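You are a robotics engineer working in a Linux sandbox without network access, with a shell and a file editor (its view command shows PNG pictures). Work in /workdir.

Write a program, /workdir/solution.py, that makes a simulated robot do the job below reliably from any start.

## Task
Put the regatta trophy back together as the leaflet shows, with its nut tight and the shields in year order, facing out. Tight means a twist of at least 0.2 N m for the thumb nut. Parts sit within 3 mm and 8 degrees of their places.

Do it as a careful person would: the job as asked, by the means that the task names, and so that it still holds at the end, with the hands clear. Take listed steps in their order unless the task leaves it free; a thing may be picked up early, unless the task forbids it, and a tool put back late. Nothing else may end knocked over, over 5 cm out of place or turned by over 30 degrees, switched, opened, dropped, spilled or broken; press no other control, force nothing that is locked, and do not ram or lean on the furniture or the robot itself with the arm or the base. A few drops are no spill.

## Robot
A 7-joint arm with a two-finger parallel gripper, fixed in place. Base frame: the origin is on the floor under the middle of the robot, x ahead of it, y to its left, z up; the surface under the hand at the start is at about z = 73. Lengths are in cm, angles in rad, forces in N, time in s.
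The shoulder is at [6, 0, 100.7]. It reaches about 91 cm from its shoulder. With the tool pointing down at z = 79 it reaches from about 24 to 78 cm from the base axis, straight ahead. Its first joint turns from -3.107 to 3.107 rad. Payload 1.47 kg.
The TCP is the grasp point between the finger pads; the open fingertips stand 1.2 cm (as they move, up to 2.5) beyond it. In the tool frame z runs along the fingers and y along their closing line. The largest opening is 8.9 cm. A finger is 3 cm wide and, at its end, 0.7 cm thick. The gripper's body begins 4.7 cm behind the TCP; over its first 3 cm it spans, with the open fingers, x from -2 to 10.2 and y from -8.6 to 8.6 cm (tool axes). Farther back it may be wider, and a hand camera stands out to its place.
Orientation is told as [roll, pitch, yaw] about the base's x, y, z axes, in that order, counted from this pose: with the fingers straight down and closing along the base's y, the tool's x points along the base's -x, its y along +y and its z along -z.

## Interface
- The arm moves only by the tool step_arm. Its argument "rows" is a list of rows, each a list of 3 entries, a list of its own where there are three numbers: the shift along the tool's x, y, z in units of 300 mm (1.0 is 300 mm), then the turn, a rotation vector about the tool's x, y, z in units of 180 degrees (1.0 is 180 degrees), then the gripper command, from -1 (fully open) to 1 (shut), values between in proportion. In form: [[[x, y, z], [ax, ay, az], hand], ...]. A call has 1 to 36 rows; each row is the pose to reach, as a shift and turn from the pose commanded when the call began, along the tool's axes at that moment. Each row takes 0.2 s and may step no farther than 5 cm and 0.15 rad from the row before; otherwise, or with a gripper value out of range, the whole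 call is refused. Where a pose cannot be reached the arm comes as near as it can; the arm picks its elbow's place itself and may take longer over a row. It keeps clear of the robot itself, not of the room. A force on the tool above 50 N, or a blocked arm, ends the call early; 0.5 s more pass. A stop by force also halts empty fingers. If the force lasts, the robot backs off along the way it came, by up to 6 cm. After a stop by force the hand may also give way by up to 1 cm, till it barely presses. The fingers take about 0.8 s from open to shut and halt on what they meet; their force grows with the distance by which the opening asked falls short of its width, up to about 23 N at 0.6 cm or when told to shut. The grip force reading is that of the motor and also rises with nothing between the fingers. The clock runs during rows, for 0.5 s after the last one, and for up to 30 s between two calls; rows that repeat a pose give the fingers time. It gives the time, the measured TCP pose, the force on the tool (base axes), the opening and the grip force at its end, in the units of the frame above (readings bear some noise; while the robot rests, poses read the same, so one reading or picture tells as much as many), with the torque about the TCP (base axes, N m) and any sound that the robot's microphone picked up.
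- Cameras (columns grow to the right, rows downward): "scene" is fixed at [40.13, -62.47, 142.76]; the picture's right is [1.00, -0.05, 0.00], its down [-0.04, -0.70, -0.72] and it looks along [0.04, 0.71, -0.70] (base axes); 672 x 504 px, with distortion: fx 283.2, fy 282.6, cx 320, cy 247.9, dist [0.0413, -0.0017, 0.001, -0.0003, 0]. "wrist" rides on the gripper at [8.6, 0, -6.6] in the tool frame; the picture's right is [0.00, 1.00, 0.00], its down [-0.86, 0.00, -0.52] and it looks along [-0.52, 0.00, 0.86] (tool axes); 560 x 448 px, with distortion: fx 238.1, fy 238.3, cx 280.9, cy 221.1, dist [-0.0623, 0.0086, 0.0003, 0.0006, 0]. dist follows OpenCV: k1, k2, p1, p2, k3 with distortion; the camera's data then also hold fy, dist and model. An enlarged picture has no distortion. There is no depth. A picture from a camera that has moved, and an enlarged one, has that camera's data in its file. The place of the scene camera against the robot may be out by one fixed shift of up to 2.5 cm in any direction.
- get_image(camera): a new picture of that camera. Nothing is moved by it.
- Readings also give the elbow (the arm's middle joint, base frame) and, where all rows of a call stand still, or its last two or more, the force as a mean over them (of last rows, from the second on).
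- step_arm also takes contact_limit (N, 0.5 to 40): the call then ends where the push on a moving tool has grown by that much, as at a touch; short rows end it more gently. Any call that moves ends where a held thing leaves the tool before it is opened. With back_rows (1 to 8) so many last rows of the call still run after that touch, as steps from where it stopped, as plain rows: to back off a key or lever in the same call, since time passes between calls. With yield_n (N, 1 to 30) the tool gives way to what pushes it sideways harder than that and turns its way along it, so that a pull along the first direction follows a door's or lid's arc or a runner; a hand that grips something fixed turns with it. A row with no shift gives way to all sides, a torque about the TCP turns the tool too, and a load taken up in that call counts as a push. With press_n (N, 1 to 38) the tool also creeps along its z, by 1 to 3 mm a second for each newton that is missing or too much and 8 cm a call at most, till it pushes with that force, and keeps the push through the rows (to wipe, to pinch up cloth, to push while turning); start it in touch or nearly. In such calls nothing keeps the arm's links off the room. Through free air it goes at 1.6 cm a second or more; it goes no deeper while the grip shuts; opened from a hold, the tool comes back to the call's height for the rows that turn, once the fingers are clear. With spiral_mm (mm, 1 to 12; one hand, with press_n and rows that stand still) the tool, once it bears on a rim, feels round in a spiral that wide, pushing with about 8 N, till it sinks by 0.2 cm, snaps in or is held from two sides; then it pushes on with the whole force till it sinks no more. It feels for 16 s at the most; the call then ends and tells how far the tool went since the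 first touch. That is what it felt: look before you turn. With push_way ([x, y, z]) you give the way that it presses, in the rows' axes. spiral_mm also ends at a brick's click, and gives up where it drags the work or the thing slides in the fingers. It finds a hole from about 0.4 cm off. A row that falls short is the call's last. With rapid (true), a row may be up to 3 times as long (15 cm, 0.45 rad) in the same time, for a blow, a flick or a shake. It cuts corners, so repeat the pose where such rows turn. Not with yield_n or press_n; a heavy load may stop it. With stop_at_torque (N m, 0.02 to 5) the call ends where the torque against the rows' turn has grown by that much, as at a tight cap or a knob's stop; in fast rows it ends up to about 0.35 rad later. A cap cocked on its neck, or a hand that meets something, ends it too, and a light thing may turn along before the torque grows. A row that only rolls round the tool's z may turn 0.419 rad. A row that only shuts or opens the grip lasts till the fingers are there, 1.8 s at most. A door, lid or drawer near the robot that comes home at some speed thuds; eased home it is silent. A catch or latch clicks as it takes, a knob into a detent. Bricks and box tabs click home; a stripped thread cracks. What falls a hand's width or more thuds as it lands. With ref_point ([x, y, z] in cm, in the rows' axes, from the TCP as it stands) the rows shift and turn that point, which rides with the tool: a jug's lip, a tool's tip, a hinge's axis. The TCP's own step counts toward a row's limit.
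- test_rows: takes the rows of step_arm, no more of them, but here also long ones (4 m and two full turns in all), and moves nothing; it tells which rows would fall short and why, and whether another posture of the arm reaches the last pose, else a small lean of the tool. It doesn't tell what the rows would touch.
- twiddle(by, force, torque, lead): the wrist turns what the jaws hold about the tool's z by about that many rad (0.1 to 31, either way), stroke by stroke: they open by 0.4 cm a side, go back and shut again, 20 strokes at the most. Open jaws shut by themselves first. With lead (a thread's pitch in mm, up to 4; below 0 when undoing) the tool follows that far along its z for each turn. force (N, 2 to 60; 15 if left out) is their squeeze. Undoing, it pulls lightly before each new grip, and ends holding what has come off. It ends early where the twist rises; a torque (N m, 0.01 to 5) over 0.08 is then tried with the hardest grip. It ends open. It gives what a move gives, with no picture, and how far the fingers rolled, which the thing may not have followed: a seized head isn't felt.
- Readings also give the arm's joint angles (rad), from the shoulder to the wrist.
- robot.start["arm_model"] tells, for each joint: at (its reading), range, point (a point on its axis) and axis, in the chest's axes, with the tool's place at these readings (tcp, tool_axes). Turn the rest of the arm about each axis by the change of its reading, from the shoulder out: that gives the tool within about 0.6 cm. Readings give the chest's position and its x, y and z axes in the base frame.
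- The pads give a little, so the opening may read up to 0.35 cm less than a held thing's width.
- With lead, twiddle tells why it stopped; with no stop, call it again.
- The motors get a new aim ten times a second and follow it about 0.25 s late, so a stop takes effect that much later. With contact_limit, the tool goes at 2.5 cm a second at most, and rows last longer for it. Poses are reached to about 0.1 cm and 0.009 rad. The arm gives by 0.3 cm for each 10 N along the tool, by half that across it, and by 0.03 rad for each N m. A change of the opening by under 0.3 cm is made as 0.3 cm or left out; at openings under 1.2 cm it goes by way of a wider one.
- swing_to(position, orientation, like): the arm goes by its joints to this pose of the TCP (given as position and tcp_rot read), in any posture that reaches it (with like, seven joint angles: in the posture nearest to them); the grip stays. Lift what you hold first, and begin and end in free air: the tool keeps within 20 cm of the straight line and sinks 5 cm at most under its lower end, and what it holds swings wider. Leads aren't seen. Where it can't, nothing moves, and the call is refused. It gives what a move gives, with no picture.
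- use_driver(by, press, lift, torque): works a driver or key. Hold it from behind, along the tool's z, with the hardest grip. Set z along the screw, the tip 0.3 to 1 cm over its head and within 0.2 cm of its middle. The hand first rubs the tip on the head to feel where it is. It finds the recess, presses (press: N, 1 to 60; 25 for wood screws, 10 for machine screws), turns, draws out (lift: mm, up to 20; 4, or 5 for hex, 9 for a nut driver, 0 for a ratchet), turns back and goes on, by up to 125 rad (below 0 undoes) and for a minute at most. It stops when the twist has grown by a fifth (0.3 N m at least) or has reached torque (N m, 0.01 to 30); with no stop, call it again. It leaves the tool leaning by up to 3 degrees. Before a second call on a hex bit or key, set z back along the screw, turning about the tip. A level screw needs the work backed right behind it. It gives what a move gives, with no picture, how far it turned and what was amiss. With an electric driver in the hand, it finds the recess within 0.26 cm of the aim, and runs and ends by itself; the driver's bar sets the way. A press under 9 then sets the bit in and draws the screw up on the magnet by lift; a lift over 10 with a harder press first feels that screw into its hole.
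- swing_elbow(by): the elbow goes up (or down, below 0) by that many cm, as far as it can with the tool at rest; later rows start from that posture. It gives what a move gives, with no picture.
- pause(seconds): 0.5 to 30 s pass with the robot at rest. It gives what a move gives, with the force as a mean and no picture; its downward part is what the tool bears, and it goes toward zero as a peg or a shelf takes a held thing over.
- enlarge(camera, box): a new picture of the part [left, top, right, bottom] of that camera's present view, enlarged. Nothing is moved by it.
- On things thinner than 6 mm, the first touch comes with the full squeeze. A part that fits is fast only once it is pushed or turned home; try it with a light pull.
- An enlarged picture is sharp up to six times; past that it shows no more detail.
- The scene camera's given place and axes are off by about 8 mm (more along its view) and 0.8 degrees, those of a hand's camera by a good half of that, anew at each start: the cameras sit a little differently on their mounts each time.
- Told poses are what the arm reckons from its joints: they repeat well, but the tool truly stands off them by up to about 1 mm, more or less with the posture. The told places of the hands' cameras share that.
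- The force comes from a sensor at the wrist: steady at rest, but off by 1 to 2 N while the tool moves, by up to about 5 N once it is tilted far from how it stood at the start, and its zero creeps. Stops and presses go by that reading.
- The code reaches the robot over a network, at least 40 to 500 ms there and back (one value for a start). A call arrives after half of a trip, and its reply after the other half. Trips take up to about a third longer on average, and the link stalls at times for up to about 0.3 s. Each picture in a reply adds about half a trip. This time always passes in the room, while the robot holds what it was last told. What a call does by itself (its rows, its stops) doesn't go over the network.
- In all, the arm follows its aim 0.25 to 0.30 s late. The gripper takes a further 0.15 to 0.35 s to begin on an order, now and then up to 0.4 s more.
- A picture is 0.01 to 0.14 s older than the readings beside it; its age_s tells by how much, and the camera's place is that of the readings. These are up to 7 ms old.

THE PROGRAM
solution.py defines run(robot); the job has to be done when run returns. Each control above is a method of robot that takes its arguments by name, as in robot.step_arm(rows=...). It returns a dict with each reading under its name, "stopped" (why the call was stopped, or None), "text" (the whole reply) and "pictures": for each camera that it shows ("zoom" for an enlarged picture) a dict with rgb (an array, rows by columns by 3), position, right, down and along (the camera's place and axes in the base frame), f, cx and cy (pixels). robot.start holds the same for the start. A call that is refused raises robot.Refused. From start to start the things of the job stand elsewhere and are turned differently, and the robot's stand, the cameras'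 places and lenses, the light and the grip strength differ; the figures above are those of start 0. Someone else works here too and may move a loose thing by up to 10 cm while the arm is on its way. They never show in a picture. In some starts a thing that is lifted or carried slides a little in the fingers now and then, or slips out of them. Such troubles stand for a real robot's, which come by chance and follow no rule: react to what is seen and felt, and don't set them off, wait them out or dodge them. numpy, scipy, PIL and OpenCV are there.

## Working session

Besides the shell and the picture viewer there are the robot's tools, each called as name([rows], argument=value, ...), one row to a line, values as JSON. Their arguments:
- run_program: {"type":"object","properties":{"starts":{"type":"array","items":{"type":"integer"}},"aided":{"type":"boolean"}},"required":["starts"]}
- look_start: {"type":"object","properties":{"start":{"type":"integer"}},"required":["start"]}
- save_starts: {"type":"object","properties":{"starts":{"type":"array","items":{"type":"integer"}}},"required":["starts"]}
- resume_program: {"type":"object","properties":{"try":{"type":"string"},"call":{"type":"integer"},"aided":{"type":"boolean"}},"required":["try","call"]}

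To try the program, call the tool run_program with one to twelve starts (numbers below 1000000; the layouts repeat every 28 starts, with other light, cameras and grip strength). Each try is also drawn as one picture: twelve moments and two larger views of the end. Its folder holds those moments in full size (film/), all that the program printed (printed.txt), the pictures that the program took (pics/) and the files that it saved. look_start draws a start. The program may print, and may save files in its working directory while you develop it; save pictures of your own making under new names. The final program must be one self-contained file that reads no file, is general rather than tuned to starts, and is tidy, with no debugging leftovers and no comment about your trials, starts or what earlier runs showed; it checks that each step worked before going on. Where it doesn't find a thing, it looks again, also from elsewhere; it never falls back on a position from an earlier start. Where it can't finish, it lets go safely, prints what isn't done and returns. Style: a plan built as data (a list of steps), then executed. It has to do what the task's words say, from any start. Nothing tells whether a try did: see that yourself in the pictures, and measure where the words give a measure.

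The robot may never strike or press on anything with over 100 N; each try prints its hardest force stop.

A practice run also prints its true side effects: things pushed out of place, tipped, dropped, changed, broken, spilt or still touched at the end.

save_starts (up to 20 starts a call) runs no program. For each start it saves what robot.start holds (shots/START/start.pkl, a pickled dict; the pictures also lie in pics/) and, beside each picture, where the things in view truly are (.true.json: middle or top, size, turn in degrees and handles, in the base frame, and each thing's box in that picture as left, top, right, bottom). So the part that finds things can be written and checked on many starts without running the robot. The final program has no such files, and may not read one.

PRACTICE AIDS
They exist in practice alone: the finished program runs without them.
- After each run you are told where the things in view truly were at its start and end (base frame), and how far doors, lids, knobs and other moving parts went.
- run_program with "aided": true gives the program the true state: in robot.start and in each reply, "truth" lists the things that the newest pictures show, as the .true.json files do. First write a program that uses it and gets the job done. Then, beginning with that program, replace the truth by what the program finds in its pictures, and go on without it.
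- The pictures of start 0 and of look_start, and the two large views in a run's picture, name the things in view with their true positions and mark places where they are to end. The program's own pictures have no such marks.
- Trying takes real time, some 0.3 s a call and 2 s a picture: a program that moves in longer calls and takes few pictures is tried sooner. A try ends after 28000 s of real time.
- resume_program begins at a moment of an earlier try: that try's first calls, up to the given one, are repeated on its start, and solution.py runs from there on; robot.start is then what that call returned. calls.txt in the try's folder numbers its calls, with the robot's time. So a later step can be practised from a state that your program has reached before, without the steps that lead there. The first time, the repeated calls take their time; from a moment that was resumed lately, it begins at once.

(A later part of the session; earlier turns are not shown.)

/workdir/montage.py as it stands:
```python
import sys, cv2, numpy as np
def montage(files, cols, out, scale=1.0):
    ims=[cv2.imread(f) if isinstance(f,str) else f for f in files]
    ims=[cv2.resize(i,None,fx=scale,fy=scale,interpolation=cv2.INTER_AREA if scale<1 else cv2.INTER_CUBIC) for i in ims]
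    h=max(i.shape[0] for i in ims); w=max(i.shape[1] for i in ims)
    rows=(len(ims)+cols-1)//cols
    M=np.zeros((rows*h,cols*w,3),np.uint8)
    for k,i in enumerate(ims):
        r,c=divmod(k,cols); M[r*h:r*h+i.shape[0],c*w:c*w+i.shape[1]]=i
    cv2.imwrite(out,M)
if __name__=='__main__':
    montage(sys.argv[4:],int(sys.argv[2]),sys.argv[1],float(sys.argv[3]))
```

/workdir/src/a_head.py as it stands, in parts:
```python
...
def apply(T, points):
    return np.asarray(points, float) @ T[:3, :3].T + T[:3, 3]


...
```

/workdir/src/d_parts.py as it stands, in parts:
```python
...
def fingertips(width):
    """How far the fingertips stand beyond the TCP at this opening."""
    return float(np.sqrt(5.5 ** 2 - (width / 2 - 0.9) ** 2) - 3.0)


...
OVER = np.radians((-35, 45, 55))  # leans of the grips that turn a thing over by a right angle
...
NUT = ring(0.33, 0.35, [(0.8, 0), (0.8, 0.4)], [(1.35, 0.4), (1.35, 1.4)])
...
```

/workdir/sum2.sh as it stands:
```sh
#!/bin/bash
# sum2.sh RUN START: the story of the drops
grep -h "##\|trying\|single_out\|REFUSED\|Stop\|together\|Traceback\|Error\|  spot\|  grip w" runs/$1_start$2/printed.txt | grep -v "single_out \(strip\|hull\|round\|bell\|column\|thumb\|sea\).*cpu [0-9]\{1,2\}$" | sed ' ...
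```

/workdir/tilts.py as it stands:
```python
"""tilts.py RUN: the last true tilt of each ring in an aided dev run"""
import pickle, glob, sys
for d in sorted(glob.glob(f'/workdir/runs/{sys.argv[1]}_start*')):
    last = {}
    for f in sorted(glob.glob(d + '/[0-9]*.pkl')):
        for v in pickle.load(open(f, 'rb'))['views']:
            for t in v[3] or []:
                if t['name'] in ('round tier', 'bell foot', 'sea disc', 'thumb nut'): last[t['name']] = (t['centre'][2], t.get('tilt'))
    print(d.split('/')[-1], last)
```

run_program(starts=[9,18,3,11,20,26], aided=true)

```text
start 9: the program ran to its end; ended at 2692 s after 1449 calls; force stops 0; side effects: none; picture: runs/037_start9/film.png
truly, at the start (base frame, cm): trophy plinth middle [30.0, 45.7, 80.2], turned -48.0 degrees; round tier middle [5.9, 65.6, 73.9], turned 57.0 degrees; bell foot middle [18.3, 32.8, 73.8], turned -82.0 degrees; column middle [17.9, 67.2, 74.3], turned 105.0 degrees; sea disc middle [0.3, 74.1, 73.6], turned 143.0 degrees; boat hull middle [5.8, 45.1, 74.3], turned -45.0 degrees; mainsail middle [46.5, 30.7, 83.0], turned -53.0 degrees; jib sail middle [53.3, 21.9, 81.3], turned -53.0 degrees; rudder middle [44.4, 23.6, 76.2], turned -53.0 degrees; year shield middle [36.0, 15.3, 76.0], turned -36.0 degrees; year shield middle [22.3, 25.1, 76.0], turned -36.0 degrees; year shield middle [40.6, 12.1, 76.0], turned -36.0 degrees; year shield middle [31.4, 18.6, 76.0], turned -36.0 degrees; year shield middle [26.9, 21.8, 76.0], turned -36.0 degrees; thumb nut middle [-4.3, 59.9, 73.7], turned -24.0 degrees
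truly, at the end (base frame, cm):

start 18: the program ran to its end; ended at 1156 s after 546 calls; force stops 0; side effects: none; picture: runs/037_start18/film.png
truly, at the start (base frame, cm): trophy plinth middle [53.3, 46.6, 80.2], turned 122.0 degrees; round tier middle [30.8, 63.9, 73.9], turned -138.0 degrees; bell foot middle [42.7, 65.8, 73.8], turned -42.0 degrees; column middle [42.6, 40.2, 74.3], turned -170.0 degrees; sea disc middle [23.6, 71.4, 73.6], turned 113.0 degrees; boat hull middle [25.0, 57.5, 74.3], turned -42.0 degrees; mainsail middle [64.6, 27.0, 83.0], turned -40.0 degrees; jib sail middle [73.1, 19.9, 81.3], turned -40.0 degrees; rudder middle [64.1, 19.6, 76.2], turned -40.0 degrees; year shield middle [56.4, 15.9, 76.0], turned -35.0 degrees; year shield middle [42.6, 25.5, 76.0], turned -35.0 degrees; year shield middle [61.0, 12.8, 76.0], turned -35.0 degrees; year shield middle [51.8, 19.1, 76.0], turned -35.0 degrees; year shield middle [47.2, 22.3, 76.0], turned -35.0 degrees; thumb nut middle [38.7, 33.7, 73.7], turned -174.0 degrees; shield strip middle [51.8, 19.1, 74.0], turned -35.0 degrees
truly, at the end (base frame, cm): trophy plinth middle [53.3, 46.6, 80.2], turned 122.0 degrees; round tier middle [52.8, 46.2, 77.3], turned -37.0 degrees; bell foot middle [52.7, 46.2, 79.0], turned -81.0 degrees; sea disc middle [52.8, 46.3, 83.0], turned 54.0 degrees; boat hull middle [53.2, 45.6, 84.9], turned 121.0 degrees; mainsail middle [64.6, 27.0, 83.0], turned -40.0 degrees; jib sail middle [73.1, 19.9, 81.3], turned -40.0 degrees; year shield middle [56.4, 15.9, 76.0], turned -35.0 degrees; year shield middle [42.6, 25.5, 76.0], turned -35.0 degrees; year shield middle [61.0, 12.8, 76.0], turned -35.0 degrees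; year shield middle [51.8, 19.1, 76.0], turned -35.0 degrees; year shield middle [47.2, 22.3, 76.0], turned -35.0 degrees; thumb nut middle [52.7, 46.2, 86.9], turned 71.0 degrees; leaflet middle [66.2, 62.0, 86.3], turned -45.0 degrees; sail block middle [65.8, 22.1, 75.2], turned -40.0 degrees; shield strip middle [51.8, 19.1, 74.0], turned -35.0 degrees

start 3: the program ran to its end; ended at 4511 s after 2371 calls; force stops 0; side effects: none; picture: runs/037_start3/film.png
truly, at the start (base frame, cm): trophy plinth middle [43.7, 38.8, 80.2], turned -49.0 degrees; round tier middle [35.5, 68.8, 73.9], turned -111.0 degrees; bell foot middle [16.6, 70.8, 73.8], turned 101.0 degrees; column middle [21.7, 62.8, 74.3], turned -64.0 degrees; sea disc middle [29.7, 50.0, 73.6], turned -173.0 degrees; boat hull middle [14.3, 35.3, 74.3], turned 128.0 degrees; mainsail middle [58.9, 24.9, 83.0], turned -43.0 degrees; jib sail middle [67.0, 17.3, 81.3], turned -43.0 degrees; rudder middle [58.0, 17.6, 76.2], turned -43.0 degrees; year shield middle [50.4, 9.0, 76.0], turned -38.0 degrees; year shield middle [37.1, 19.3, 76.0], turned -38.0 degrees; year shield middle [54.8, 5.6, 76.0], turned -38.0 degrees; year shield middle [45.9, 12.4, 76.0], turned -38.0 degrees; year shield middle [41.5, 15.9, 76.0], turned -38.0 degrees; thumb nut middle [30.8, 23.7, 73.7], turned -86.0 degrees; shield strip middle [45.9, 12.4, 74.0], turned -38.0 degrees
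truly, at the end (base frame, cm): trophy plinth middle [43.6, 38.8, 80.2], turned -49.0 degrees; round tier middle [44.1, 39.3, 77.3], turned -89.0 degrees; bell foot middle [31.6, 52.3, 73.8], turned 77.0 degrees; column middle [44.1, 39.3, 79.5], turned 131.0 degrees; sea disc middle [44.2, 39.2, 81.4], turned 12.0 degrees; boat hull middle [43.6, 39.9, 83.3], turned -49.0 degrees; mainsail middle [58.9, 24.9, 83.0], turned -43.0 degrees; rudder middle [58.0, 17.6, 76.2], turned -43.0 degrees; year shield middle [50.4, 9.0, 76.0], turned -38.0 degrees; year shield middle [37.1, 19.3, 76.0], turned -38.0 degrees; year shield middle [54.8, 5.6, 76.0], turned -38.0 degrees; year shield middle [45.9, 12.4, 76.0], turned -38.0 degrees; year shield middle [41.5, 15.9, 76.0], turned -38.0 degrees; thumb nut middle [29.1, 54.2, 73.9], turned -2.0 degrees; red plug middle [6.2, 73.0, 73.6], turned -45.0 degrees; leaflet middle [65.3, 46.8, 86.3], turned -48.0 degrees

start 11: the program ran to its end; ended at 1067 s after 469 calls; force stops 0; side effects: none; picture: runs/037_start11/film.png
truly, at the start (base frame, cm): trophy plinth middle [54.1, 3.9, 80.2], turned -89.0 degrees; round tier middle [42.3, 3.9, 73.9], turned 107.0 degrees; bell foot middle [51.6, 46.8, 73.8], turned 15.0 degrees; column middle [37.9, 42.7, 74.3], turned 151.0 degrees; sea disc middle [51.9, 27.6, 73.6], turned 49.0 degrees; boat hull middle [37.9, 26.8, 74.3], turned 113.0 degrees; mainsail middle [58.4, -17.0, 83.0], turned -81.0 degrees; jib sail middle [60.2, -28.0, 81.3], turned -81.0 degrees; rudder middle [53.2, -22.3, 76.2], turned -81.0 degrees; year shield middle [36.7, -21.7, 76.0], turned -104.0 degrees; year shield middle [40.7, -5.4, 76.0], turned -104.0 degrees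; year shield middle [35.4, -27.2, 76.0], turned -104.0 degrees; year shield middle [38.1, -16.3, 76.0], turned -104.0 degrees; year shield middle [39.4, -10.8, 76.0], turned -104.0 degrees; thumb nut middle [31.4, 10.1, 73.7], turned -179.0 degrees; sail block middle [56.1, -21.6, 75.2], turned -81.0 degrees
truly, at the end (base frame, cm): trophy plinth middle [54.1, 3.9, 80.2], turned -89.0 degrees; round tier middle [54.8, 4.0, 77.3], turned -116.0 degrees; bell foot middle [54.8, 4.0, 79.0], turned -178.0 degrees; column middle [54.8, 4.0, 81.1], turned 131.0 degrees; sea disc middle [54.7, 3.9, 83.0], turned -50.0 degrees; boat hull middle [54.8, 4.7, 84.9], turned -89.0 degrees; mainsail middle [58.4, -17.0, 83.0], turned -81.0 degrees; jib sail middle [60.2, -28.0, 81.3], turned -81.0 degrees; rudder middle [53.2, -22.3, 76.2], turned -81.0 degrees; year shield middle [36.7, -21.7, 76.0], turned -104.0 degrees; year shield middle [40.7, -5.4, 76.0], turned -104.0 degrees; year shield middle [35.4, -27.2, 76.0], turned -104.0 degrees; year shield middle [38.1, -16.3, 76.0], turned -104.0 degrees; year shield middle [39.4, -10.8, 76.0], turned -104.0 degrees; thumb nut middle [54.8, 3.9, 86.9], turned -49.0 degrees; leaflet middle [74.2, 7.5, 86.3], turned -89.0 degrees

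start 20: the program ran to its end; ended at 798 s after 355 calls; force stops 0; side effects: none; picture: runs/037_start20/film.png
truly, at the start (base frame, cm): trophy plinth middle [41.7, 48.4, 80.2], turned -39.0 degrees; round tier middle [28.0, 74.9, 73.9], turned 140.0 degrees; bell foot middle [13.8, 66.5, 73.8], turned 27.0 degrees; column middle [18.6, 58.1, 74.3], turned -26.0 degrees; sea disc middle [27.1, 64.1, 73.6], turned 30.0 degrees; boat hull middle [13.9, 49.1, 74.3], turned 126.0 degrees; mainsail middle [60.3, 30.2, 83.0], turned -42.0 degrees; jib sail middle [68.6, 22.8, 81.3], turned -42.0 degrees; rudder middle [59.6, 22.8, 76.2], turned -42.0 degrees; year shield middle [51.2, 18.5, 76.0], turned -48.0 degrees; year shield middle [40.0, 31.0, 76.0], turned -48.0 degrees; year shield middle [54.9, 14.3, 76.0], turned -48.0 degrees; year shield middle [47.5, 22.7, 76.0], turned -48.0 degrees; year shield middle [43.8, 26.8, 76.0], turned -48.0 degrees; thumb nut middle [20.2, 68.9, 73.7], turned -64.0 degrees
truly, at the end (base frame, cm): trophy plinth middle [41.7, 48.4, 80.2], turned -39.0 degrees; round tier middle [42.2, 48.9, 77.3], turned -118.0 degrees; bell foot middle [42.1, 48.9, 79.0], turned 118.0 degrees; sea disc middle [42.2, 48.9, 83.0], turned 131.0 degrees; boat hull middle [41.6, 49.4, 84.9], turned -39.0 degrees; mainsail middle [60.3, 30.2, 83.0], turned -42.0 degrees; jib sail middle [68.6, 22.8, 81.3], turned -42.0 degrees; rudder middle [59.6, 22.8, 76.2], turned -42.0 degrees; year shield middle [51.2, 18.5, 76.0], turned -48.0 degrees; year shield middle [40.0, 31.0, 76.0], turned -48.0 degrees; year shield middle [47.5, 22.7, 76.0], turned -48.0 degrees; year shield middle [43.8, 26.8, 76.0], turned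 -48.0 degrees; thumb nut middle [42.2, 48.9, 86.9], turned 116.0 degrees; leaflet middle [59.1, 61.9, 86.3], turned -45.0 degrees; shield strip middle [47.5, 22.7, 74.0], turned -48.0 degrees; sail block middle [61.4, 25.2, 75.2], turned -42.0 degrees

start 26: the program ran to its end; ended at 888 s after 418 calls; force stops 0; side effects: none; picture: runs/037_start26/film.png
truly, at the start (base frame, cm): trophy plinth middle [26.1, 47.3, 80.2], turned -43.0 degrees; round tier middle [6.7, 43.4, 73.9], turned -85.0 degrees; bell foot middle [17.0, 38.7, 73.8], turned 49.0 degrees; column middle [18.5, 71.3, 74.3], turned 150.0 degrees; sea disc middle [5.9, 62.2, 73.6], turned 25.0 degrees; boat hull middle [-6.1, 55.4, 74.3], turned -78.0 degrees; mainsail middle [48.9, 38.7, 83.0], turned -42.0 degrees; jib sail middle [57.2, 31.3, 81.3], turned -42.0 degrees; rudder middle [48.2, 31.3, 76.2], turned -42.0 degrees; year shield middle [32.7, 18.6, 76.0], turned -47.0 degrees; year shield middle [21.4, 31.0, 76.0], turned -47.0 degrees; year shield middle [36.5, 14.5, 76.0], turned -47.0 degrees; year shield middle [28.9, 22.7, 76.0], turned -47.0 degrees; year shield middle [25.1, 26.9, 76.0], turned -47.0 degrees; thumb nut middle [8.9, 73.2, 73.7], turned -15.0 degrees; shield strip middle [28.9, 22.7, 74.0], turned -47.0 degrees
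truly, at the end (base frame, cm): trophy plinth middle [26.1, 47.3, 80.2], turned -43.0 degrees; round tier middle [26.6, 47.8, 77.3], turned -82.0 degrees; bell foot middle [26.5, 47.8, 79.0], turned -67.0 degrees; sea disc middle [26.5, 47.8, 83.0], turned 99.0 degrees; boat hull middle [26.0, 48.3, 84.9], turned -42.0 degrees; mainsail middle [48.9, 38.7, 83.0], turned -42.0 degrees; jib sail middle [57.2, 31.3, 81.3], turned -42.0 degrees; rudder middle [48.2, 31.3, 76.2], turned -42.0 degrees; year shield middle [32.7, 18.6, 76.0], turned -47.0 degrees; year shield middle [21.4, 31.0, 76.0], turned -47.0 degrees; year shield middle [36.5, 14.5, 76.0], turned -47.0 degrees; year shield middle [28.9, 22.7, 76.0], turned -47.0 degrees; year shield middle [25.1, 26.9, 76.0], turned -47.0 degrees; thumb nut middle [26.6, 47.8, 86.9], turned -147.0 degrees; leaflet middle [45.0, 61.9, 86.3], turned -45.0 degrees; shield strip middle [28.9, 22.7, 74.0], turned -47.0 degrees
```

```bash
cd /workdir && python tilts.py 037; for s in 9 3 18 11 20 26; do echo "== $s"; ./sum2.sh 037 $s 560 | sed 's/ *## ways/ W/g' | head -5; done
```

```text
037_start11 {'round tier': (77.3, 0), 'bell foot': (79.0, 0), 'sea disc': (83.0, 0), 'thumb nut': (86.9, 0)}
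037_start18 {'round tier': (77.3, 0), 'bell foot': (79.0, 0), 'sea disc': (83.0, 0), 'thumb nut': (86.9, 0)}
037_start20 {'round tier': (77.3, 0), 'bell foot': (79.0, 0), 'sea disc': (83.0, 0), 'thumb nut': (86.9, 0)}
037_start26 {'round tier': (77.3, 0), 'bell foot': (79.0, 0), 'sea disc': (83.0, 0), 'thumb nut': (86.9, 0)}
037_start3 {'round tier': (77.3, 0), 'bell foot': (73.8, 0), 'sea disc': (81.4, 0), 'thumb nut': (73.9, 21)}
037_start9 {'round tier': (77.3, 0), 'bell foot': (78.2, 0), 'sea disc': (73.6, 0), 'thumb nut': (73.7, 0)}
== 9
g5.8 35|>plinth 35|slip| W [(0.81, 1.0), (0.27, -1.0)]|g5.8 35|>plinth 35|g4.6 35| REF| REF| 
##  bell foot [23.5 44. 82.3]|slip| SO foot F 0.05| SO foot F 0.05| SO foot F 0.05| SO foot F 0.05| SO foot F 0.05| ## GAVE UP the bell foot is nowhere to be seen|g2.6 15|>plinth 15|g2.6 35|>plinth 35|g5.0 15| 
##  sea disc [9.3 59.1 81.6]|slip| W [(0.9, 1.0), (0.76, -1.0)]| SO disc T [6.8 63.8 73.8] [-0. -0. 1.] 0.9|g5.0 0|>plinth 0|g5.0 0|>plinth 0|g5.0 14|>plinth 15|g5.0 14|>plinth 15|g5.0 15|>plinth 15|g5.0 0|>plinth 0|g5.0 0|>plinth 0|g5.0 15|>plinth 15|g5.0 14|>plinth 15|g5.0 14|>plinth 15|g5.0 14|>plinth 15| ## GAVE UP |g5.5 0|>plinth 0|g5.5 0|>plinth 0|g5.5 0|>plinth 0|g5.5 0|>plinth 0|g5.5 0|>plinth 0|g5.5 0|>plinth 0|g5.5 0|>plinth 0|g5.5 0|>plinth 0|g5.5 0|>plinth 0|g5.5 0|>plinth 0|g5.5 0|>plinth 0|g5.5 0|>plinth 1| ## GAVE UP |g2.7 0|slip| RE

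== 3
 W [(0.91, 1.0), (0.56, -1.0)]|g5.8 35|>plinth 34|DRAG| W [(0.83, 1.0), (0.45, -1.0)]|g4.6 35| 
##  bell foot [29.9 53.2 81.3]|slip| W [(0.23, 0.0), (0.22, -0.0)]| W [(0.88, 1.0), (0.21, -1.0)]| W [(0.12, 1.0), (0.12, -1.0)]| SO foot F 0.16| W [(0.89, 1.0), (0.21, -1.0)]| W [(0.16, 1.0), (0.11, -1.0)]| SO foot F 0.16| W [(0.18, -0.4), (0.15, 0.4)]| W [(0.16, 0.0), (0.16, -0.0)]| SO foot F -0.1| W [(0.24, 0.0), (0.25, -0.0)]| W [(0.26, 0.0), (0.26, -0.0)]| W [(0.3, -1.0), (0.29, 1.0)]| SO foot F 0.32| W [(0.31, -1.0), (0.32, 1.0)]| W [(0.21, -0.0), (0.22, 0.0)]| W [(0.0, -
##  sea disc [32.6 44.8 82.5]|slip| W [(0.87, -1.0), (0.6, 1.0)]| SO disc T [27.9 44.8 73.7] [-0. -0. -1.] 0.87|g5.0 -35|>None 54|g5.0 57|>plinth -33|g5.0 15|>plinth 15|g5.0 15|>plinth 15|g5.0 -1|>plinth 0|g5.0 15|>plinth 15|g5.0 15|>plinth 11|g5.0 15|>plinth 15|g5.0 0|>plinth 0|g5.0 15|>plinth 15| ## GAVE UP |g5.5 0|>plinth 1|g5.5 0|>plinth 0|g5.5 0|>plinth 0|g5.5 0|>plinth 0|g5.5 0|>plinth 0|g5.5 0|>plinth 0|g5.5 0|>plinth 0|g5.5 0|>plinth 0|g5.5 0|>plinth 0|g5.5 0|>plinth 1|g5.5 0|>plinth 0|g5.5 0|>plinth 0| ## GAVE UP |g2.7 0| 
##  thumb nut [36.9 33.9 83.2]|slip| W [(0.87, -1.0), (0.6, 1.0)]| SO nut T [34.6 30.4 73.9] [-0. 0. -1.] 0.87|g2.7 -35|NB| W [(0.88, -1.0), (0.62, 1.0)]| SO nut T [35.3 30.5 73.9] [-0. 0. -1.] 0.88|g2.7 -35|NB| W [(0.87, -1.0), (0.62, 1.0)]| SO nut T [35.9 30.5 73.9] [-0. -0. -1.] 0.87|g2.7 -35|NB| W [(0.88, -1.0), (0.62, 1.0)]| SO nut T [36.6 30.7 73.9] [-0. 0. -1.] 0.88|g2.7 -35|NB| W [(0.86, -1.0), (0.62, 1.0)]| SO nut T [37.2 30.8 73.9] [-0. 0. -1.] 0.86|g2.7 -35|NB| W [(0.89, -1.0), (0.63, 1.0)]| SO nut T [37.7 3

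== 18
g5.8 35|>plinth 35|g4.6 45| 
##  bell foot [40.3 57.7 82.6]|slip| W [(0.81, 1.0), (0.37, -1.0)]|g4.6 15|the fingers did not get round the bell foot|DRAG| W [(0.79, 1.0), (0.16, -1.0)]| SO foot T [44.8 58.5 74. ] [0. 0. 1.] 0.8|g4.6 0|>None 0|g4.6 45|>plinth 45|g2.6 15|>plinth 15|g5.0 15| 
##  sea disc [30.9 61.6 82.2]|slip| W [(0.85, -1.0), (0.56, 1.0)]| SO disc T [34.3 69.6 73.7] [-0. 0. -1.] 0.85|g5.0 55|>None -35|g5.0 -35|>plinth 54|g5.5 0|>plinth 1|g2.7 0| 
##  thumb nut [47.8 41. 82.2]|slip| W [(0.82, -1.0), (0.57, 1.0)]| SO nut T [44.1 40.4 73.8] [0. 0. -1.] 0.82|g2.7 55|>None -36|g2.7 -35|>None 55|g2.7 0|>plinth 0|

== 11
g5.8 35|>plinth 35|g4.6 35|slip| W [(0.83, 1.0), (0.44, -1.0)]|g4.6 35|>plinth 36|g2.6 15|>plinth 15|g5.0 0| 
##  sea disc [52.1 21.9 83.2]|slip| W [(0.91, 1.0), (0.82, -1.0)]| SO disc T [60.1 18.7 73.7] [0. 0. 1.] 0.91|g5.0 0|>plinth 0|g5.5 0|>plinth 0|g2.7 0| 
##  thumb nut [41. 8.3 80.8]|slip| W [(0.85, -1.0), (0.57, 1.0)]| SO nut T [45.7 8.6 73.8] [0. 0. -1.] 0.85|g2.7 -35|NB| W [(0.85, -1.0), (0.57, 1.0)]| SO nut T [46.4 8.3 73.8] [0. 0. -1.] 0.85|g2.7 55|>None -36|g2.7 55|>None -35|g2.7 0|>plinth 1|

== 20
g5.8 35|>plinth 35|g4.6 35| 
##  bell foot [29.3 53.3 81.7]|slip| W [(0.85, -1.0), (0.36, 1.0)]|g4.6 55|>None -35|g4.6 55|>plinth -35|g2.6 15|>plinth 15|g5.0 0| 
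##  sea disc [26.9 63.2 81.1]|slip| W [(0.91, 1.0), (0.81, -1.0)]| SO disc T [36.1 66.2 73.8] [0. -0. 1.] 0.91|g5.0 15|>plinth 15|g5.5 0|>plinth 0|g2.7 0|>plinth 1|

== 26
g5.8 35|>plinth 35|g4.6 35| 
##  bell foot [21.6 42.5 83.6]|slip| W [(0.82, 1.0), (0.11, -1.0)]|g4.6 35|>plinth 35|g2.6 15|>plinth 15|g5.0 0| 
##  sea disc [15.2 55.6 81.9]|slip| W [(0.9, 1.0), (0.82, -1.0)]| SO disc T [11.9 61.1 73.7] [-0. 0. 1.] 0.9|g5.0 0|>plinth 0|g5.5 0|>plinth 0|g2.7 15|the thumb nut is not where it was| W [(0.9, 1.0), (0.34, -1.0)]| SO nut T [4.1 79.1 73.8] [0. 0. 1.] 0.9|g2.7 25| 
##  thumb nut [11.1 66.9 81.6]|slip| W [(0.9, 1.0), (0.48, -1.0)]| SO nut T [10.3 67.2 73.8] [0. -0. 1.] 0.9|g2.7 0|>plinth 0|
```

```bash
cd /workdir && grep -n "dropped bell" -A9 runs/037_start9/printed.txt | cut -c1-200; echo; grep -n "dropped bell" -A12 runs/037_start3/printed.txt | cut -c1-200; echo; grep -n "dropped thumb" -A14 runs/037_start11/printed.txt | cut -c1-170 | tail -9; cat > t63.py <<'E'
from lib import *
g=[g for g in NUT.grips if g.cost==0.8]
for k,x in enumerate(g):
    T=NUT.rests[2*(k//3)]@x.tool; tip=fingertips(x.width)
    pad=apply(T,[(-1.6,0,tip-0.3),(-1.3,0,tip),(1.3,0,tip),(1.6,0,tip-0.3)])
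    print(k//3,np.degrees(OVER[k%3]).round(),pad[:,::2].round(2).tolist())
E
python t63.py
```

```text
49:  ## dropped bell foot [23.5 44.  82.3]
50-the bell foot has slipped out of the fingers; trying again
51-  028_rank_bell c 166 [0.0, 0.0] [((-0.05), 30.5, 46.2, 78.3, (1.0), 'plinth'), ((-0.05), 30.5, 46.2, 82.9, (1.0), 'plinth'), ((-0.05), 32.6, 48.0, 86.8, (1.0), 'plinth')]
52-  single_out bell foot False [28.3 44.2 87.5] [0.   0.29 0.96] merit 0.05 cpu 95
53-  029_rank_bell c 166 [0.0, 0.0] [((-0.05), 30.5, 46.2, 78.3, (1.0), 'plinth'), ((-0.05), 30.5, 46.2, 82.9, (1.0), 'plinth'), ((-0.05), 32.6, 48.0, 86.8, (1.0), 'plinth')]
54-  single_out bell foot False [28.3 44.2 87.5] [0.   0.29 0.96] merit 0.05 cpu 102
55-  030_rank_bell c 166 [0.0, 0.0] [((-0.05), 30.5, 46.2, 78.3, (1.0), 'plinth'), ((-0.05), 30.5, 46.2, 82.9, (1.0), 'plinth'), ((-0.05), 32.6, 48.0, 86.8, (1.0), 'plinth')]
56-  single_out bell foot False [28.3 44.2 87.5] [0.   0.29 0.96] merit 0.05 cpu 104
57-  031_rank_bell c 167 [0.0, 0.0] [((-0.05), 30.5, 46.2, 78.3, (1.0), 'plinth'), ((-0.05), 30.5, 46.2, 82.9, (1.0), 'plinth'), ((-0.05), 32.6, 48.0, 86.8, (1.0), 'plinth')]
58-  single_out bell foot False [28.3 44.2 87.5] [0.   0.29 0.96] merit 0.05 cpu 107

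49:  ## dropped bell foot [29.9 53.2 81.3]
50-the bell foot has slipped out of the fingers; trying again
51-  028_rank_bell c 187 [0.56] [((0.56), 50.3, 61.5, 75.3, (0.0), None), ((0.49), 31.3, 52.1, 73.0, (1.0), None), ((0.42), 34.7, 20.7, 75.0, (1.0), None)] true-off [-19.5  -8.7  -1.5] []
52-  029_rank_bell c 219 [0.21] [((0.22), 50.2, 61.4, 75.3, (0.0), None)] true-off [-19.4  -8.7  -1.5] []
53-  030_rank_bell c 219 [0.23] [((0.23), 50.5, 61.7, 75.3, (0.0), None), ((0.23), 51.0, 60.2, 75.3, (0.0), None), ((0.22), 50.1, 61.3, 75.3, (0.0), None)] true-off [-19.6  -8.9  -1.5] []
54-  ## ways [(0.23, 0.0), (0.22, -0.0)]
55-  031_rank_bell c 241 [0.53] [((0.48), 31.3, 52.1, 73.0, (1.0), None)] true-off [0.1 0.1 0. ] []
56-  032_rank_bell c 241 [0.53] [((0.48), 31.3, 52.1, 73.0, (1.0), None), ((0.48), 31.3, 52.1, 73.0, (1.0), None), ((0.22), 31.7, 51.4, 75.3, (0.0), None)] true-off [0.1 0.1 0. ] []
57-  ## ways [(0.88, 1.0), (0.21, -1.0)]
58-  033_rank_bell c 259 [0.14] [((0.14), 34.9, 20.6, 75.0, (1.0), None)] true-off [-3.5 31.6 -2. ] []
59-  034_rank_bell c 259 [0.16] [((0.16), 35.1, 20.5, 75.0, (1.0), None), ((-0.18), 34.4, 21.0, 75.3, (0.0), None), ((-0.18), 35.8, 20.0, 75.3, (0.0), None)] true-off [-3.7 31.7 -2. ] []
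60-  ## ways [(0.12, 1.0), (0.12, -1.0)]
61-  single_out bell foot False [35.1 20.5 75.8] [ 0. -0.  1.] merit 0.16 cpu 107

110-  single_out thumb nut True [45.7  8.6 73.8] [ 0.  0. -1.] merit 0.85 cpu 123
111-thumb nut c 348 t 662.1 cpu 123
112-  grip w 2.7 lean -35 cost 0.9 rise 6.0 [ 0.3 -0.1  0.   2.7 -1.5  0.4 -1. ]
113-  065_conf_thumb c 355 [0.81]  true-off [ 0.   0.1 -0.1]
114-    step_arm c 357 [44.3, 9.1, 75.88] [-0.4, 0.3, 0.6] w 3.08  stopped in row 34: the force on the tool changed by as much as was ask 
115-  066_conf_thumb c 359 [0.83]  true-off [ 0.1  0.  -0.2]
116-   MOVED thumb nut [45.8, 8.6, 73.7] [46.4, 8.3, 73.7] 13.0 22.0 180 call 360
117-the thumb nut is not between the fingers; trying again
118-  067_rank_thumb c 371 [0.87] [((0.87), 46.4, 8.3, 74.4, (-1.0), None), ((0.78), 46.4, 8.3, 73.0, (1.0), None), ((0.43), 47.8, 0.7, 77.8, (-0.0), None)]
0 -35.0 [[1.01, 2.12], [0.93, 1.7], [-1.2, 0.21], [-1.61, 0.28]]
0 45.0 [[1.26, 0.24], [0.84, 0.24], [-1.0, 2.08], [-1.0, 2.5]]
0 55.0 [[0.9, 0.21], [0.49, 0.28], [-1.01, 2.41], [-0.93, 2.83]]
1 -35.0 [[1.01, 2.12], [0.93, 1.7], [-1.2, 0.21], [-1.61, 0.28]]
1 45.0 [[1.26, 0.24], [0.84, 0.24], [-1.0, 2.08], [-1.0, 2.5]]
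1 55.0 [[0.9, 0.21], [0.49, 0.28], [-1.01, 2.41], [-0.93, 2.83]]
```

```bash
cd /workdir; ls; wc -l src/*; cat build.sh; ls old | tail -20
```

```text
__pycache__
base.py
build.sh
chain.py
chain2.py
dev_arm.py
dev_drop.py
dev_dropset.py
dev_log.py
dev_rig.py
dev_ring.py
dev_rudder.py
dev_run.py
dev_sail.py
dev_slide.py
dev_sweep.py
dev_x.py
dump.py
ed.py
leaf.py
lib.py
meas.py
mock.py
montage.py
old
p1.py
p2.py
p3.py
pics
pk.py
rows.py
runs
sheet.py
shots
solution.py
src
stack.py
start0
sum.sh
sum2.sh
sum3.sh
t1.py
t10.py
t11.py
t12.py
t13.py
t14.py
t15.py
t16.py
t17.py
t18.py
t19.py
t2.py
t20.py
t21.py
t22.py
t23.py
t24.py
t25.py
t26.py
t27.py
t28.py
t29.py
t3.py
t30.py
t31.py
t32.py
t33.py
t34.py
t35.py
t36.py
t37.py
t38.py
t39.py
t4.py
t40.py
t41.py
t42.py
t43.py
t44.py
t45.py
t46.py
t47.py
t48.py
t49.py
t5.py
t50.py
t51.py
t52.py
t53.py
t54.py
t55.py
t56.py
t57.py
t58.py
t59.py
t6.py
t60.py
t61.py
t62.py
t63.py
t7.py
t8.py
t9.py
tiles.py
tilts.py
tmp
  129 src/a_head.py
   65 src/b_arm.py
  110 src/c_shape.py
  236 src/d_parts.py
  229 src/e_view.py
  237 src/f_motion.py
  390 src/g_sight.py
  544 src/h_job.py
 1940 total
#!/bin/bash
cd /workdir; cat src/[a-z]_*.py "$@" > solution.py; python -m py_compile solution.py && wc -l solution.py
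dev_run_014.py
lib_v0.py
solution_run035.py
src_014
src_run017
src_run018
src_run019
src_run021
src_run023
src_run030
src_run035
src_v0
```

```bash
cd /workdir; cat src/d_parts.py
```

```text
# ---------------------------------------------------------------- the hand

def fingertips(width):
    """How far the fingertips stand beyond the TCP at this opening."""
    return float(np.sqrt(5.5 ** 2 - (width / 2 - 0.9) ** 2) - 3.0)


@lru_cache(maxsize=None)
def fingers(width):
    """The fingers at this opening, and the palm."""
    inner, tip = width / 2, fingertips(width)
    pad = plate([(-1.3, tip), (1.3, tip), (1.6, tip - 0.3), (1.6, tip - 3.9), (-1.6, tip - 3.9),
                 (-1.6, tip - 0.3)], 0.35) + (0, inner + 0.35, 0)
    back = box(0.85, (inner + 0.7, inner + 1.35), (tip - 4.0, tip - 1.0))
    link = np.vstack([box(1.3, (inner + 0.4, inner + 1.6), (tip - 4.9, tip - 3.9)),
                      box(1.3, (1.4, 2.8), (-6.5, -6.0))])
    knuckle = np.vstack([box(0.7, (inner + 0.9, inner + 1.6), (tip - 4.9, tip - 3.9)),
                         box(0.7, (inner + 1.6, min(inner + 5.2, 8.6)), (tip - 8.2, tip - 5.7))])
    return Shape([solid * (1, side, 1) for solid in (pad, back, link, knuckle) for side in (1, -1)]
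                 + [box(2.1, 4.8, (-7.0, -4.7))], spacing=0.4)


GRIPPER = Shape([np.vstack([oblong(0, 0, 2.1, 4.8, -4.7), oblong(0, 0, 2.5, 5.1, -7.0),
                            oblong(0, 0, 3.7, 4.3, -15.5)]),
                 turned((4.0, -15.5), (4.8, -26.0), count=12),
                 box((-5.5, -3.2), 1.7, (-12.4, -8.1)),
                 box(1.0, 5.5, (-17.5, -15.5)),
                 plate([(7.2, -7.5), (9.6, -6.1), (11.3, -8.9), (8.9, -10.3)], 1.4),
                 plate([(3.3, -12.0), (3.9, -12.9), (8.6, -9.4), (8.0, -8.5)], 0.6)], spacing=0.6)

# A grip is the tool's pose in a thing's frame and the width there.  Its slack tells how far the
# thing is likely to be off in the fingers, along and about the tool's three axes.
Grip = namedtuple("Grip", "tool width cost slack")
BY_FACES = (0.06, 0.02, 0.06, 0.005, 0.008, 0.008)
BY_SIDES = (0.08, 0.04, 0.08, 0.01, 0.015, 0.015)
BY_EDGES = (0.2, 0.2, 0.2, 0.04, 0.04, 0.04)
LEANS = np.radians((0, 15, 25, 35, 45, -15, -33))
OVER = np.radians((-35, 45, 55))  # leans of the grips that turn a thing over by a right angle
# Ways, as yaws and leans, to take a lying part.  Edges that taper slip out from under a leaning hand.
STEEP = [(np.pi * (lean < 0), lean) for lean in OVER]
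PLUMB = [(0, 0), (np.pi, 0)]
ANY_WAY = list(product((0, np.pi), (0, 0.45, -0.45)))
THIN = 1.2  # a part that is narrower than this between the fingers shows the camera only its edge


def pinch(x, y, low, width, yaw, lean, setback=0.0):
    """The tool's pose with the pads' middle over x, y and their lowest point at `low`.

    The setback moves the pads toward the side that the hand leans to.
    """
    height = low + 1.6 * np.cos(lean) + 1.6 * abs(np.sin(lean)) - 0.12 * abs(np.sin(2 * lean))
    pads = tool_pose((np.sign(lean) * setback, 0, height), 0, lean)
    return upright(x, y, 0, yaw) @ pads @ pose((0, 0, 1.6 - fingertips(width)))


def pinches(x, low, width, yaws=(0, np.pi), cost=0.0, leans=LEANS):
    return [Grip(pinch(x, 0, low, width, yaw, lean), width, cost, BY_FACES if width < THIN else BY_SIDES)
            for yaw in yaws for lean in leans]


# ---------------------------------------------------------------- the things

# A sort of thing.  Its origin is where it bears on what carries it.  Its rests are the poses in
# which it can lie on level ground, and its perches those in which it can balance there.  A round
# one is the same however it is turned about its z.  The sag is how it tips under its own weight
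# within the play of a slot.
Kind = namedtuple("Kind", "shape rests perches grips round sag", defaults=([np.eye(4)], [], [], False, np.eye(4)))


def leanings(kind):
    """Poses, some twenty degrees apart, in which a part may lean on something."""
    if kind.round:
        ups = [(np.sin(tilt), 0, np.cos(tilt)) for tilt in np.radians((20, 45, 65, 115, 135, 160))]
    else:
        ups = [(x, side * y, z) for tilt, count in ((0.3, 6), (0.75, 8), (1.2, 12))
               for x, z, y in circle(np.sin(tilt), np.cos(tilt), count) for side in (1, -1)]
    return [resting(kind.shape, up) for up in ups]


def layings(kind, point, rests):
    """The poses of a part that lies on the table in one of these rests, with its middle over a point."""
    return [upright(*point[:2], TABLE, yaw) @ pose(-apply(rest, kind.shape.middle) * (1, 1, 0)) @ rest
            for rest in rests for yaw in np.arange(1 if kind.round and abs(rest[2, 2]) > 0.9 else 12) * np.pi / 6]


def ring(hole, low, *profiles):
    """A round part with a hole.  It is turned over by way of its rim, and on its rim it can be set aside.

    It rests upright, on its rim and, if its ends differ, upside down.
    """
    radius, top = np.vstack(profiles).max(0)
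    shape = Shape([turned(*profile) for profile in profiles],
                  [(circle(hole, top, 24), UP), (circle(hole, 0, 24), -UP)], spacing=0.15)
    rests = [np.eye(4), pose((-top / 2, 0, radius), (0, np.pi / 2, 0))]
    if len(np.vstack(profiles)) > 2:
        rests.append(pose((0, 0, top), (np.pi, 0, 0)))
    over = [Grip(inverse(rest) @ pinch(0, 0, 0.15, 2 * radius, 0, lean, max(2.4 - radius, 0)),
                 2 * radius, 0.8, BY_SIDES) for rest in rests[::2] for lean in OVER]
    aside = [Grip(inverse(rests[1]) @ pinch(0, 0, max(radius - 1.6, 0.3), width, yaw + half, 0.0), width, 1.1, BY_SIDES)
             for width, yaw in ((2 * radius, 0), (top, np.pi / 2)) for half in (0, np.pi)]
    return Kind(shape, rests, [], pinches(0, low, 2 * radius, [0]) + over + aside, True)


def flat(shape, grips, holds, sag=0.0):
    """A part that stands in a slot, or lies on either side.

    Lying, it is taken across its edges.  The holds, the best first, tell at what height and in which ways.
    """
    hull = ConvexHull(shape.vertices)
    sides = np.diff(shape.vertices[hull.simplices], axis=1)
    areas = np.linalg.norm(np.cross(sides[:, 0], sides[:, 1]), axis=1)
    holds = [(height, yaw, lean, 1.0 + 0.1 * rank) for rank, (height, ways) in enumerate(holds) for yaw, lean in ways]
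    rests, grips = [], list(grips)
    for side in (1, -1):
        *normal, offset = hull.equations[np.argmax(areas * (side * hull.equations[:, 1] > 0.9))]
        up = -np.array(normal)
        ahead = unit(UP - up[2] * up)
        rest = pose((0, 0, -offset))
        rest[:3, :3] = ahead, np.cross(up, ahead), up
        rests.append(rest)
        for height, yaw, lean, cost in holds:
            place = (*apply(rest, (0, 0, height))[:2], 0.06)
            setback = 1.45 * (abs(np.sin(lean)) - np.cos(lean))
            x, y, z = apply(inverse(pinch(*place, 0.0, yaw, lean, setback)) @ rest, shape.points).T
            between = y[(np.abs(x) < 1.5) & (z < fingertips(0.0))]
            width, middle = round(np.ptp(between), 1), (between.max() + between.min()) / 2
            tool = pinch(*place, width, yaw, lean, setback) @ pose((0, middle, 0))
            grips.append(Grip(inverse(rest) @ tool, width, cost, BY_EDGES))
    rim = ConvexHull(shape.vertices[:, ::2])
    perches = [resting(shape, (-x, 0, -z)) for (x, z, _), ends in zip(rim.equations, rim.points[rim.simplices])
               if np.linalg.norm(ends[0] - ends[1]) > 1.2]
    return Kind(shape, rests, perches, grips, sag=pose(turn=(0, sag, 0)))


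def rod(start, end, radius):
    """A round bar between two points of the x-z plane."""
    (x, z), (far_x, far_z) = start, end
    lie = pose((x, 0, z), (0, np.arctan2(far_x - x, far_z - z), 0))
    return apply(lie, turned((radius, 0), (radius, np.hypot(far_x - x, far_z - z)), count=20))


def tab(half_width, depth):
    return np.vstack([box(half_width, 0.2, (0.15 - depth, 0)), oblong(0, 0, half_width, 0.1, -depth)])


DECK = np.array([(x, side * y, 2.6) for side in (1, -1) for x, y in
                 ((-10.9, 0), (-8.8, 1.23), (-6.05, 2.12), (-2.5, 2.63), (1.55, 2.79), (5.5, 2.59), (9.25, 2.07))])
KEEL = DECK * (0.84, 0.675, 0) + (0.43, 0, 0)
SHEET = pose((0, -9.6, 0), (np.arctan2(26.5, 15.1), 0, 0))  # the leaflet's printed face

PLINTH = Kind(Shape([np.vstack([oblong(0, 0, 11.8, 6.3, 0), oblong(0, 0, 11.2, 5.7, 3.4)]),
                     np.vstack([box(0.39, 0.39, (3.4, 13.0)), oblong(0, 0, 0.29, 0.29, 13.25)]) + (0, 0.7, 0),
                     turned((0.3, 13.25), (0.3, 14.35), (0.2, 14.5), count=20) + (0, 0.7, 0)],
                    [(oblong(4.2 * i, -4.5, 1.24, 0.36, 3.4), UP) for i in range(-2, 3)], spacing=0.2))
STRIP = Kind(Shape([box(14.0, 2.5, (0, 2.0))]))
BLOCK = Kind(Shape([box(10.5, 4.5, (0, 4.4))]))
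LEAFLET = Kind(Shape([apply(SHEET, box(21.0, (0, 30.5), (-0.1, 0)))],
                     [(apply(SHEET, oblong(12.6, 4.75, 6.5, 3.4, 0)), SHEET[:3, 2])], spacing=0.5))
FURNITURE = Kind(Shape([box((-70, 130), (4.0, 30), (18.0, 23.5)),  # in the leaflet's frame: window sill,
                        box((12, 42), (5.5, 24), (23, 64)),  # the cup on it,
                        box((-130, 130), (21, 30), (0, 64))], spacing=2.0))  # wall
CLUTTER = Kind(Shape([box((-130, -44), (-18.5, 21), (0, 7.5)),  # likewise, all the room that till boxes may take,
                      box((-130, -54), (-11, 21), (0, 15)),  # their aerials,
                      box((-130, -58), (0, 21), (0, 45)),  # their notice,
                      box((56, 130), (-45, 21), (0, 17))], spacing=2.0))  # and bottles
TIER = ring(0.62, 0.1, [(2.9, 0), (2.9, 1.2), (2.6, 1.8)])
BELL = ring(0.62, 0.05, [(2.3, 0), (2.3, 0.9), (1.4, 1.6)])
COLUMN = ring(0.62, 1.1, [(1.3, 0), (1.3, 2.6)])
DISC = ring(0.62, 0.3, [(1.7, 0), (2.5, 0.4), (2.5, 1.2)])
NUT = ring(0.33, 0.35, [(0.8, 0), (0.8, 0.4)], [(1.35, 0.4), (1.35, 1.4)])
HULL = Kind(Shape([np.vstack([DECK, KEEL])],
                  [(oblong(x, 0, half_x, half_y, 2.6), UP) for x, half_x, half_y in
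                   ((-6.0, 0.85, 0.26), (-2.9, 0.76, 0.26), (0, 0.48, 0.48), (7.6, 0.85, 0.26))], spacing=0.15),
            grips=pinches(0.6, 0.8, 5.5))
SHIELD = flat(Shape([plate([(-1.1, 0), (1.1, 0), (1.7, 1.0), (1.7, 3.2), (-1.7, 3.2), (-1.7, 1.0)], 0.19),
                     tab(1.1, 1.2)], spacing=0.12),
              pinches(0, 0.5, 0.4) + pinches(0, 1.0, 0.4, cost=0.2),
              [(2.6, STEEP), (1.9, STEEP), (2.1, ANY_WAY), (0.8, ANY_WAY), (3.2, ANY_WAY)])
RUDDER = flat(Shape([box(1.05, 0.48, (0, 1.57)), rod((-1.05, 0.92), (-3.6, 1.19), 0.18), tab(0.8, 4.0)],
                    spacing=0.12),
              pinches(0, 0.3, 1.0) + pinches(0, 0.6, 1.0, cost=0.6),
              [(1.19, STEEP), (1.19, ANY_WAY), (-2.2, ANY_WAY)])
MAINSAIL = flat(Shape([box(0.89, 0.38, (0, 0.38)), turned((0.29, 0.38), (0.29, 13.45), (0.1, 13.7), count=20),
                       rod((0.29, 2.2), (8.15, 2.2), 0.17), tab(0.7, 2.2),
                       plate([(0.29, 2.36), (7.86, 2.36), (5.05, 8.02), (0.84, 13.03), (0.29, 13.03)], 0.145)],
                      spacing=0.15),
                pinches(2.2, 7.3, 0.3, leans=LEANS[:1]) + pinches(2.8, 7.3, 0.3, leans=LEANS[1:]),
                [(6.5, PLUMB), (8.5, PLUMB), (-1.7, ANY_WAY)], sag=0.033)
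JIB = flat(Shape([box(0.97, 0.38, (0, 0.38)), tab(0.8, 2.2),
                  plate([(-0.85, 0.38), (0.85, 0.38), (1.9, 1.3), (1.9, 10.05), (-4.0, 1.3)], 0.15)], spacing=0.15),
           pinches(-0.2, 3.8, 0.3) + pinches(0, 5.0, 0.3, cost=0.1) + pinches(0.4, 7.3, 0.3, cost=0.5),
           [(2.0, PLUMB), (2.0, [(np.pi, -0.2)]), (-1.7, ANY_WAY)])
PILLAR = Kind(Shape([turned((8.0, -30.0), (8.0, 10.0), count=12)], spacing=3.0))  # the arm's own, up to its shoulder

# A hue is the log of red and of blue over green.
ENAMELS = {"red shield": (1.15, -0.45), "white shield": (0.18, -0.18), "blue shield": (0.0, 0.45),
           "yellow shield": (0.38, -1.9), "green shield": (-0.3, -0.85)}
HUES = ENAMELS | {"round tier": (0.1, -0.1), "bell foot": (0.1, -0.15), "column": (-0.15, 0.55),
                  "sea disc": (-1.1, -0.1), "thumb nut": (0.33, -0.95)}
STRIP_SLOTS = [upright(5.6 * i, 0, 2.0) for i in range(-2, 3)]
RIG = {"rudder": (RUDDER, upright(1.42, -3.05, 4.4)),  # what stands in the block, and in which slot
       "mainsail": (MAINSAIL, upright(-8.15, 2.9, 4.4)), "jib": (JIB, upright(7.95, 2.95, 4.4))}
LOOSE = {"plinth": PLINTH, "leaflet": LEAFLET, "block": BLOCK, "strip": STRIP, "hull": HULL, "sea disc": DISC,
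         "round tier": TIER, "bell foot": BELL, "column": COLUMN, "thumb nut": NUT}
HALF_TURN = upright(yaw=np.pi)


class Thing(Frame):
    """One thing in the room, where it is believed to be."""

    def __init__(self, name, kind, local=np.eye(4), parent=None):
        super().__init__(local, parent)
        self.name, self.kind, self.shape, self.hue = name, kind, kind.shape, HUES.get(name)

    @property
    def corners(self):
        return apply(self.pose, self.shape.vertices)

    @property
    def middle(self):
        return apply(self.pose, self.shape.middle)

    @property
    def standing(self):
        return self.pose[2, 2] > 0.9

    @property
    def at_rest(self):
        """Whether it is expected to lie by itself on level ground."""
        return self.parent is None and any(rest[2, :3] @ self.home[2, :3] > 0.9999 for rest in self.kind.rests)

    @property
    def held(self):
        return not isinstance(self.chain[-1], Thing)
```

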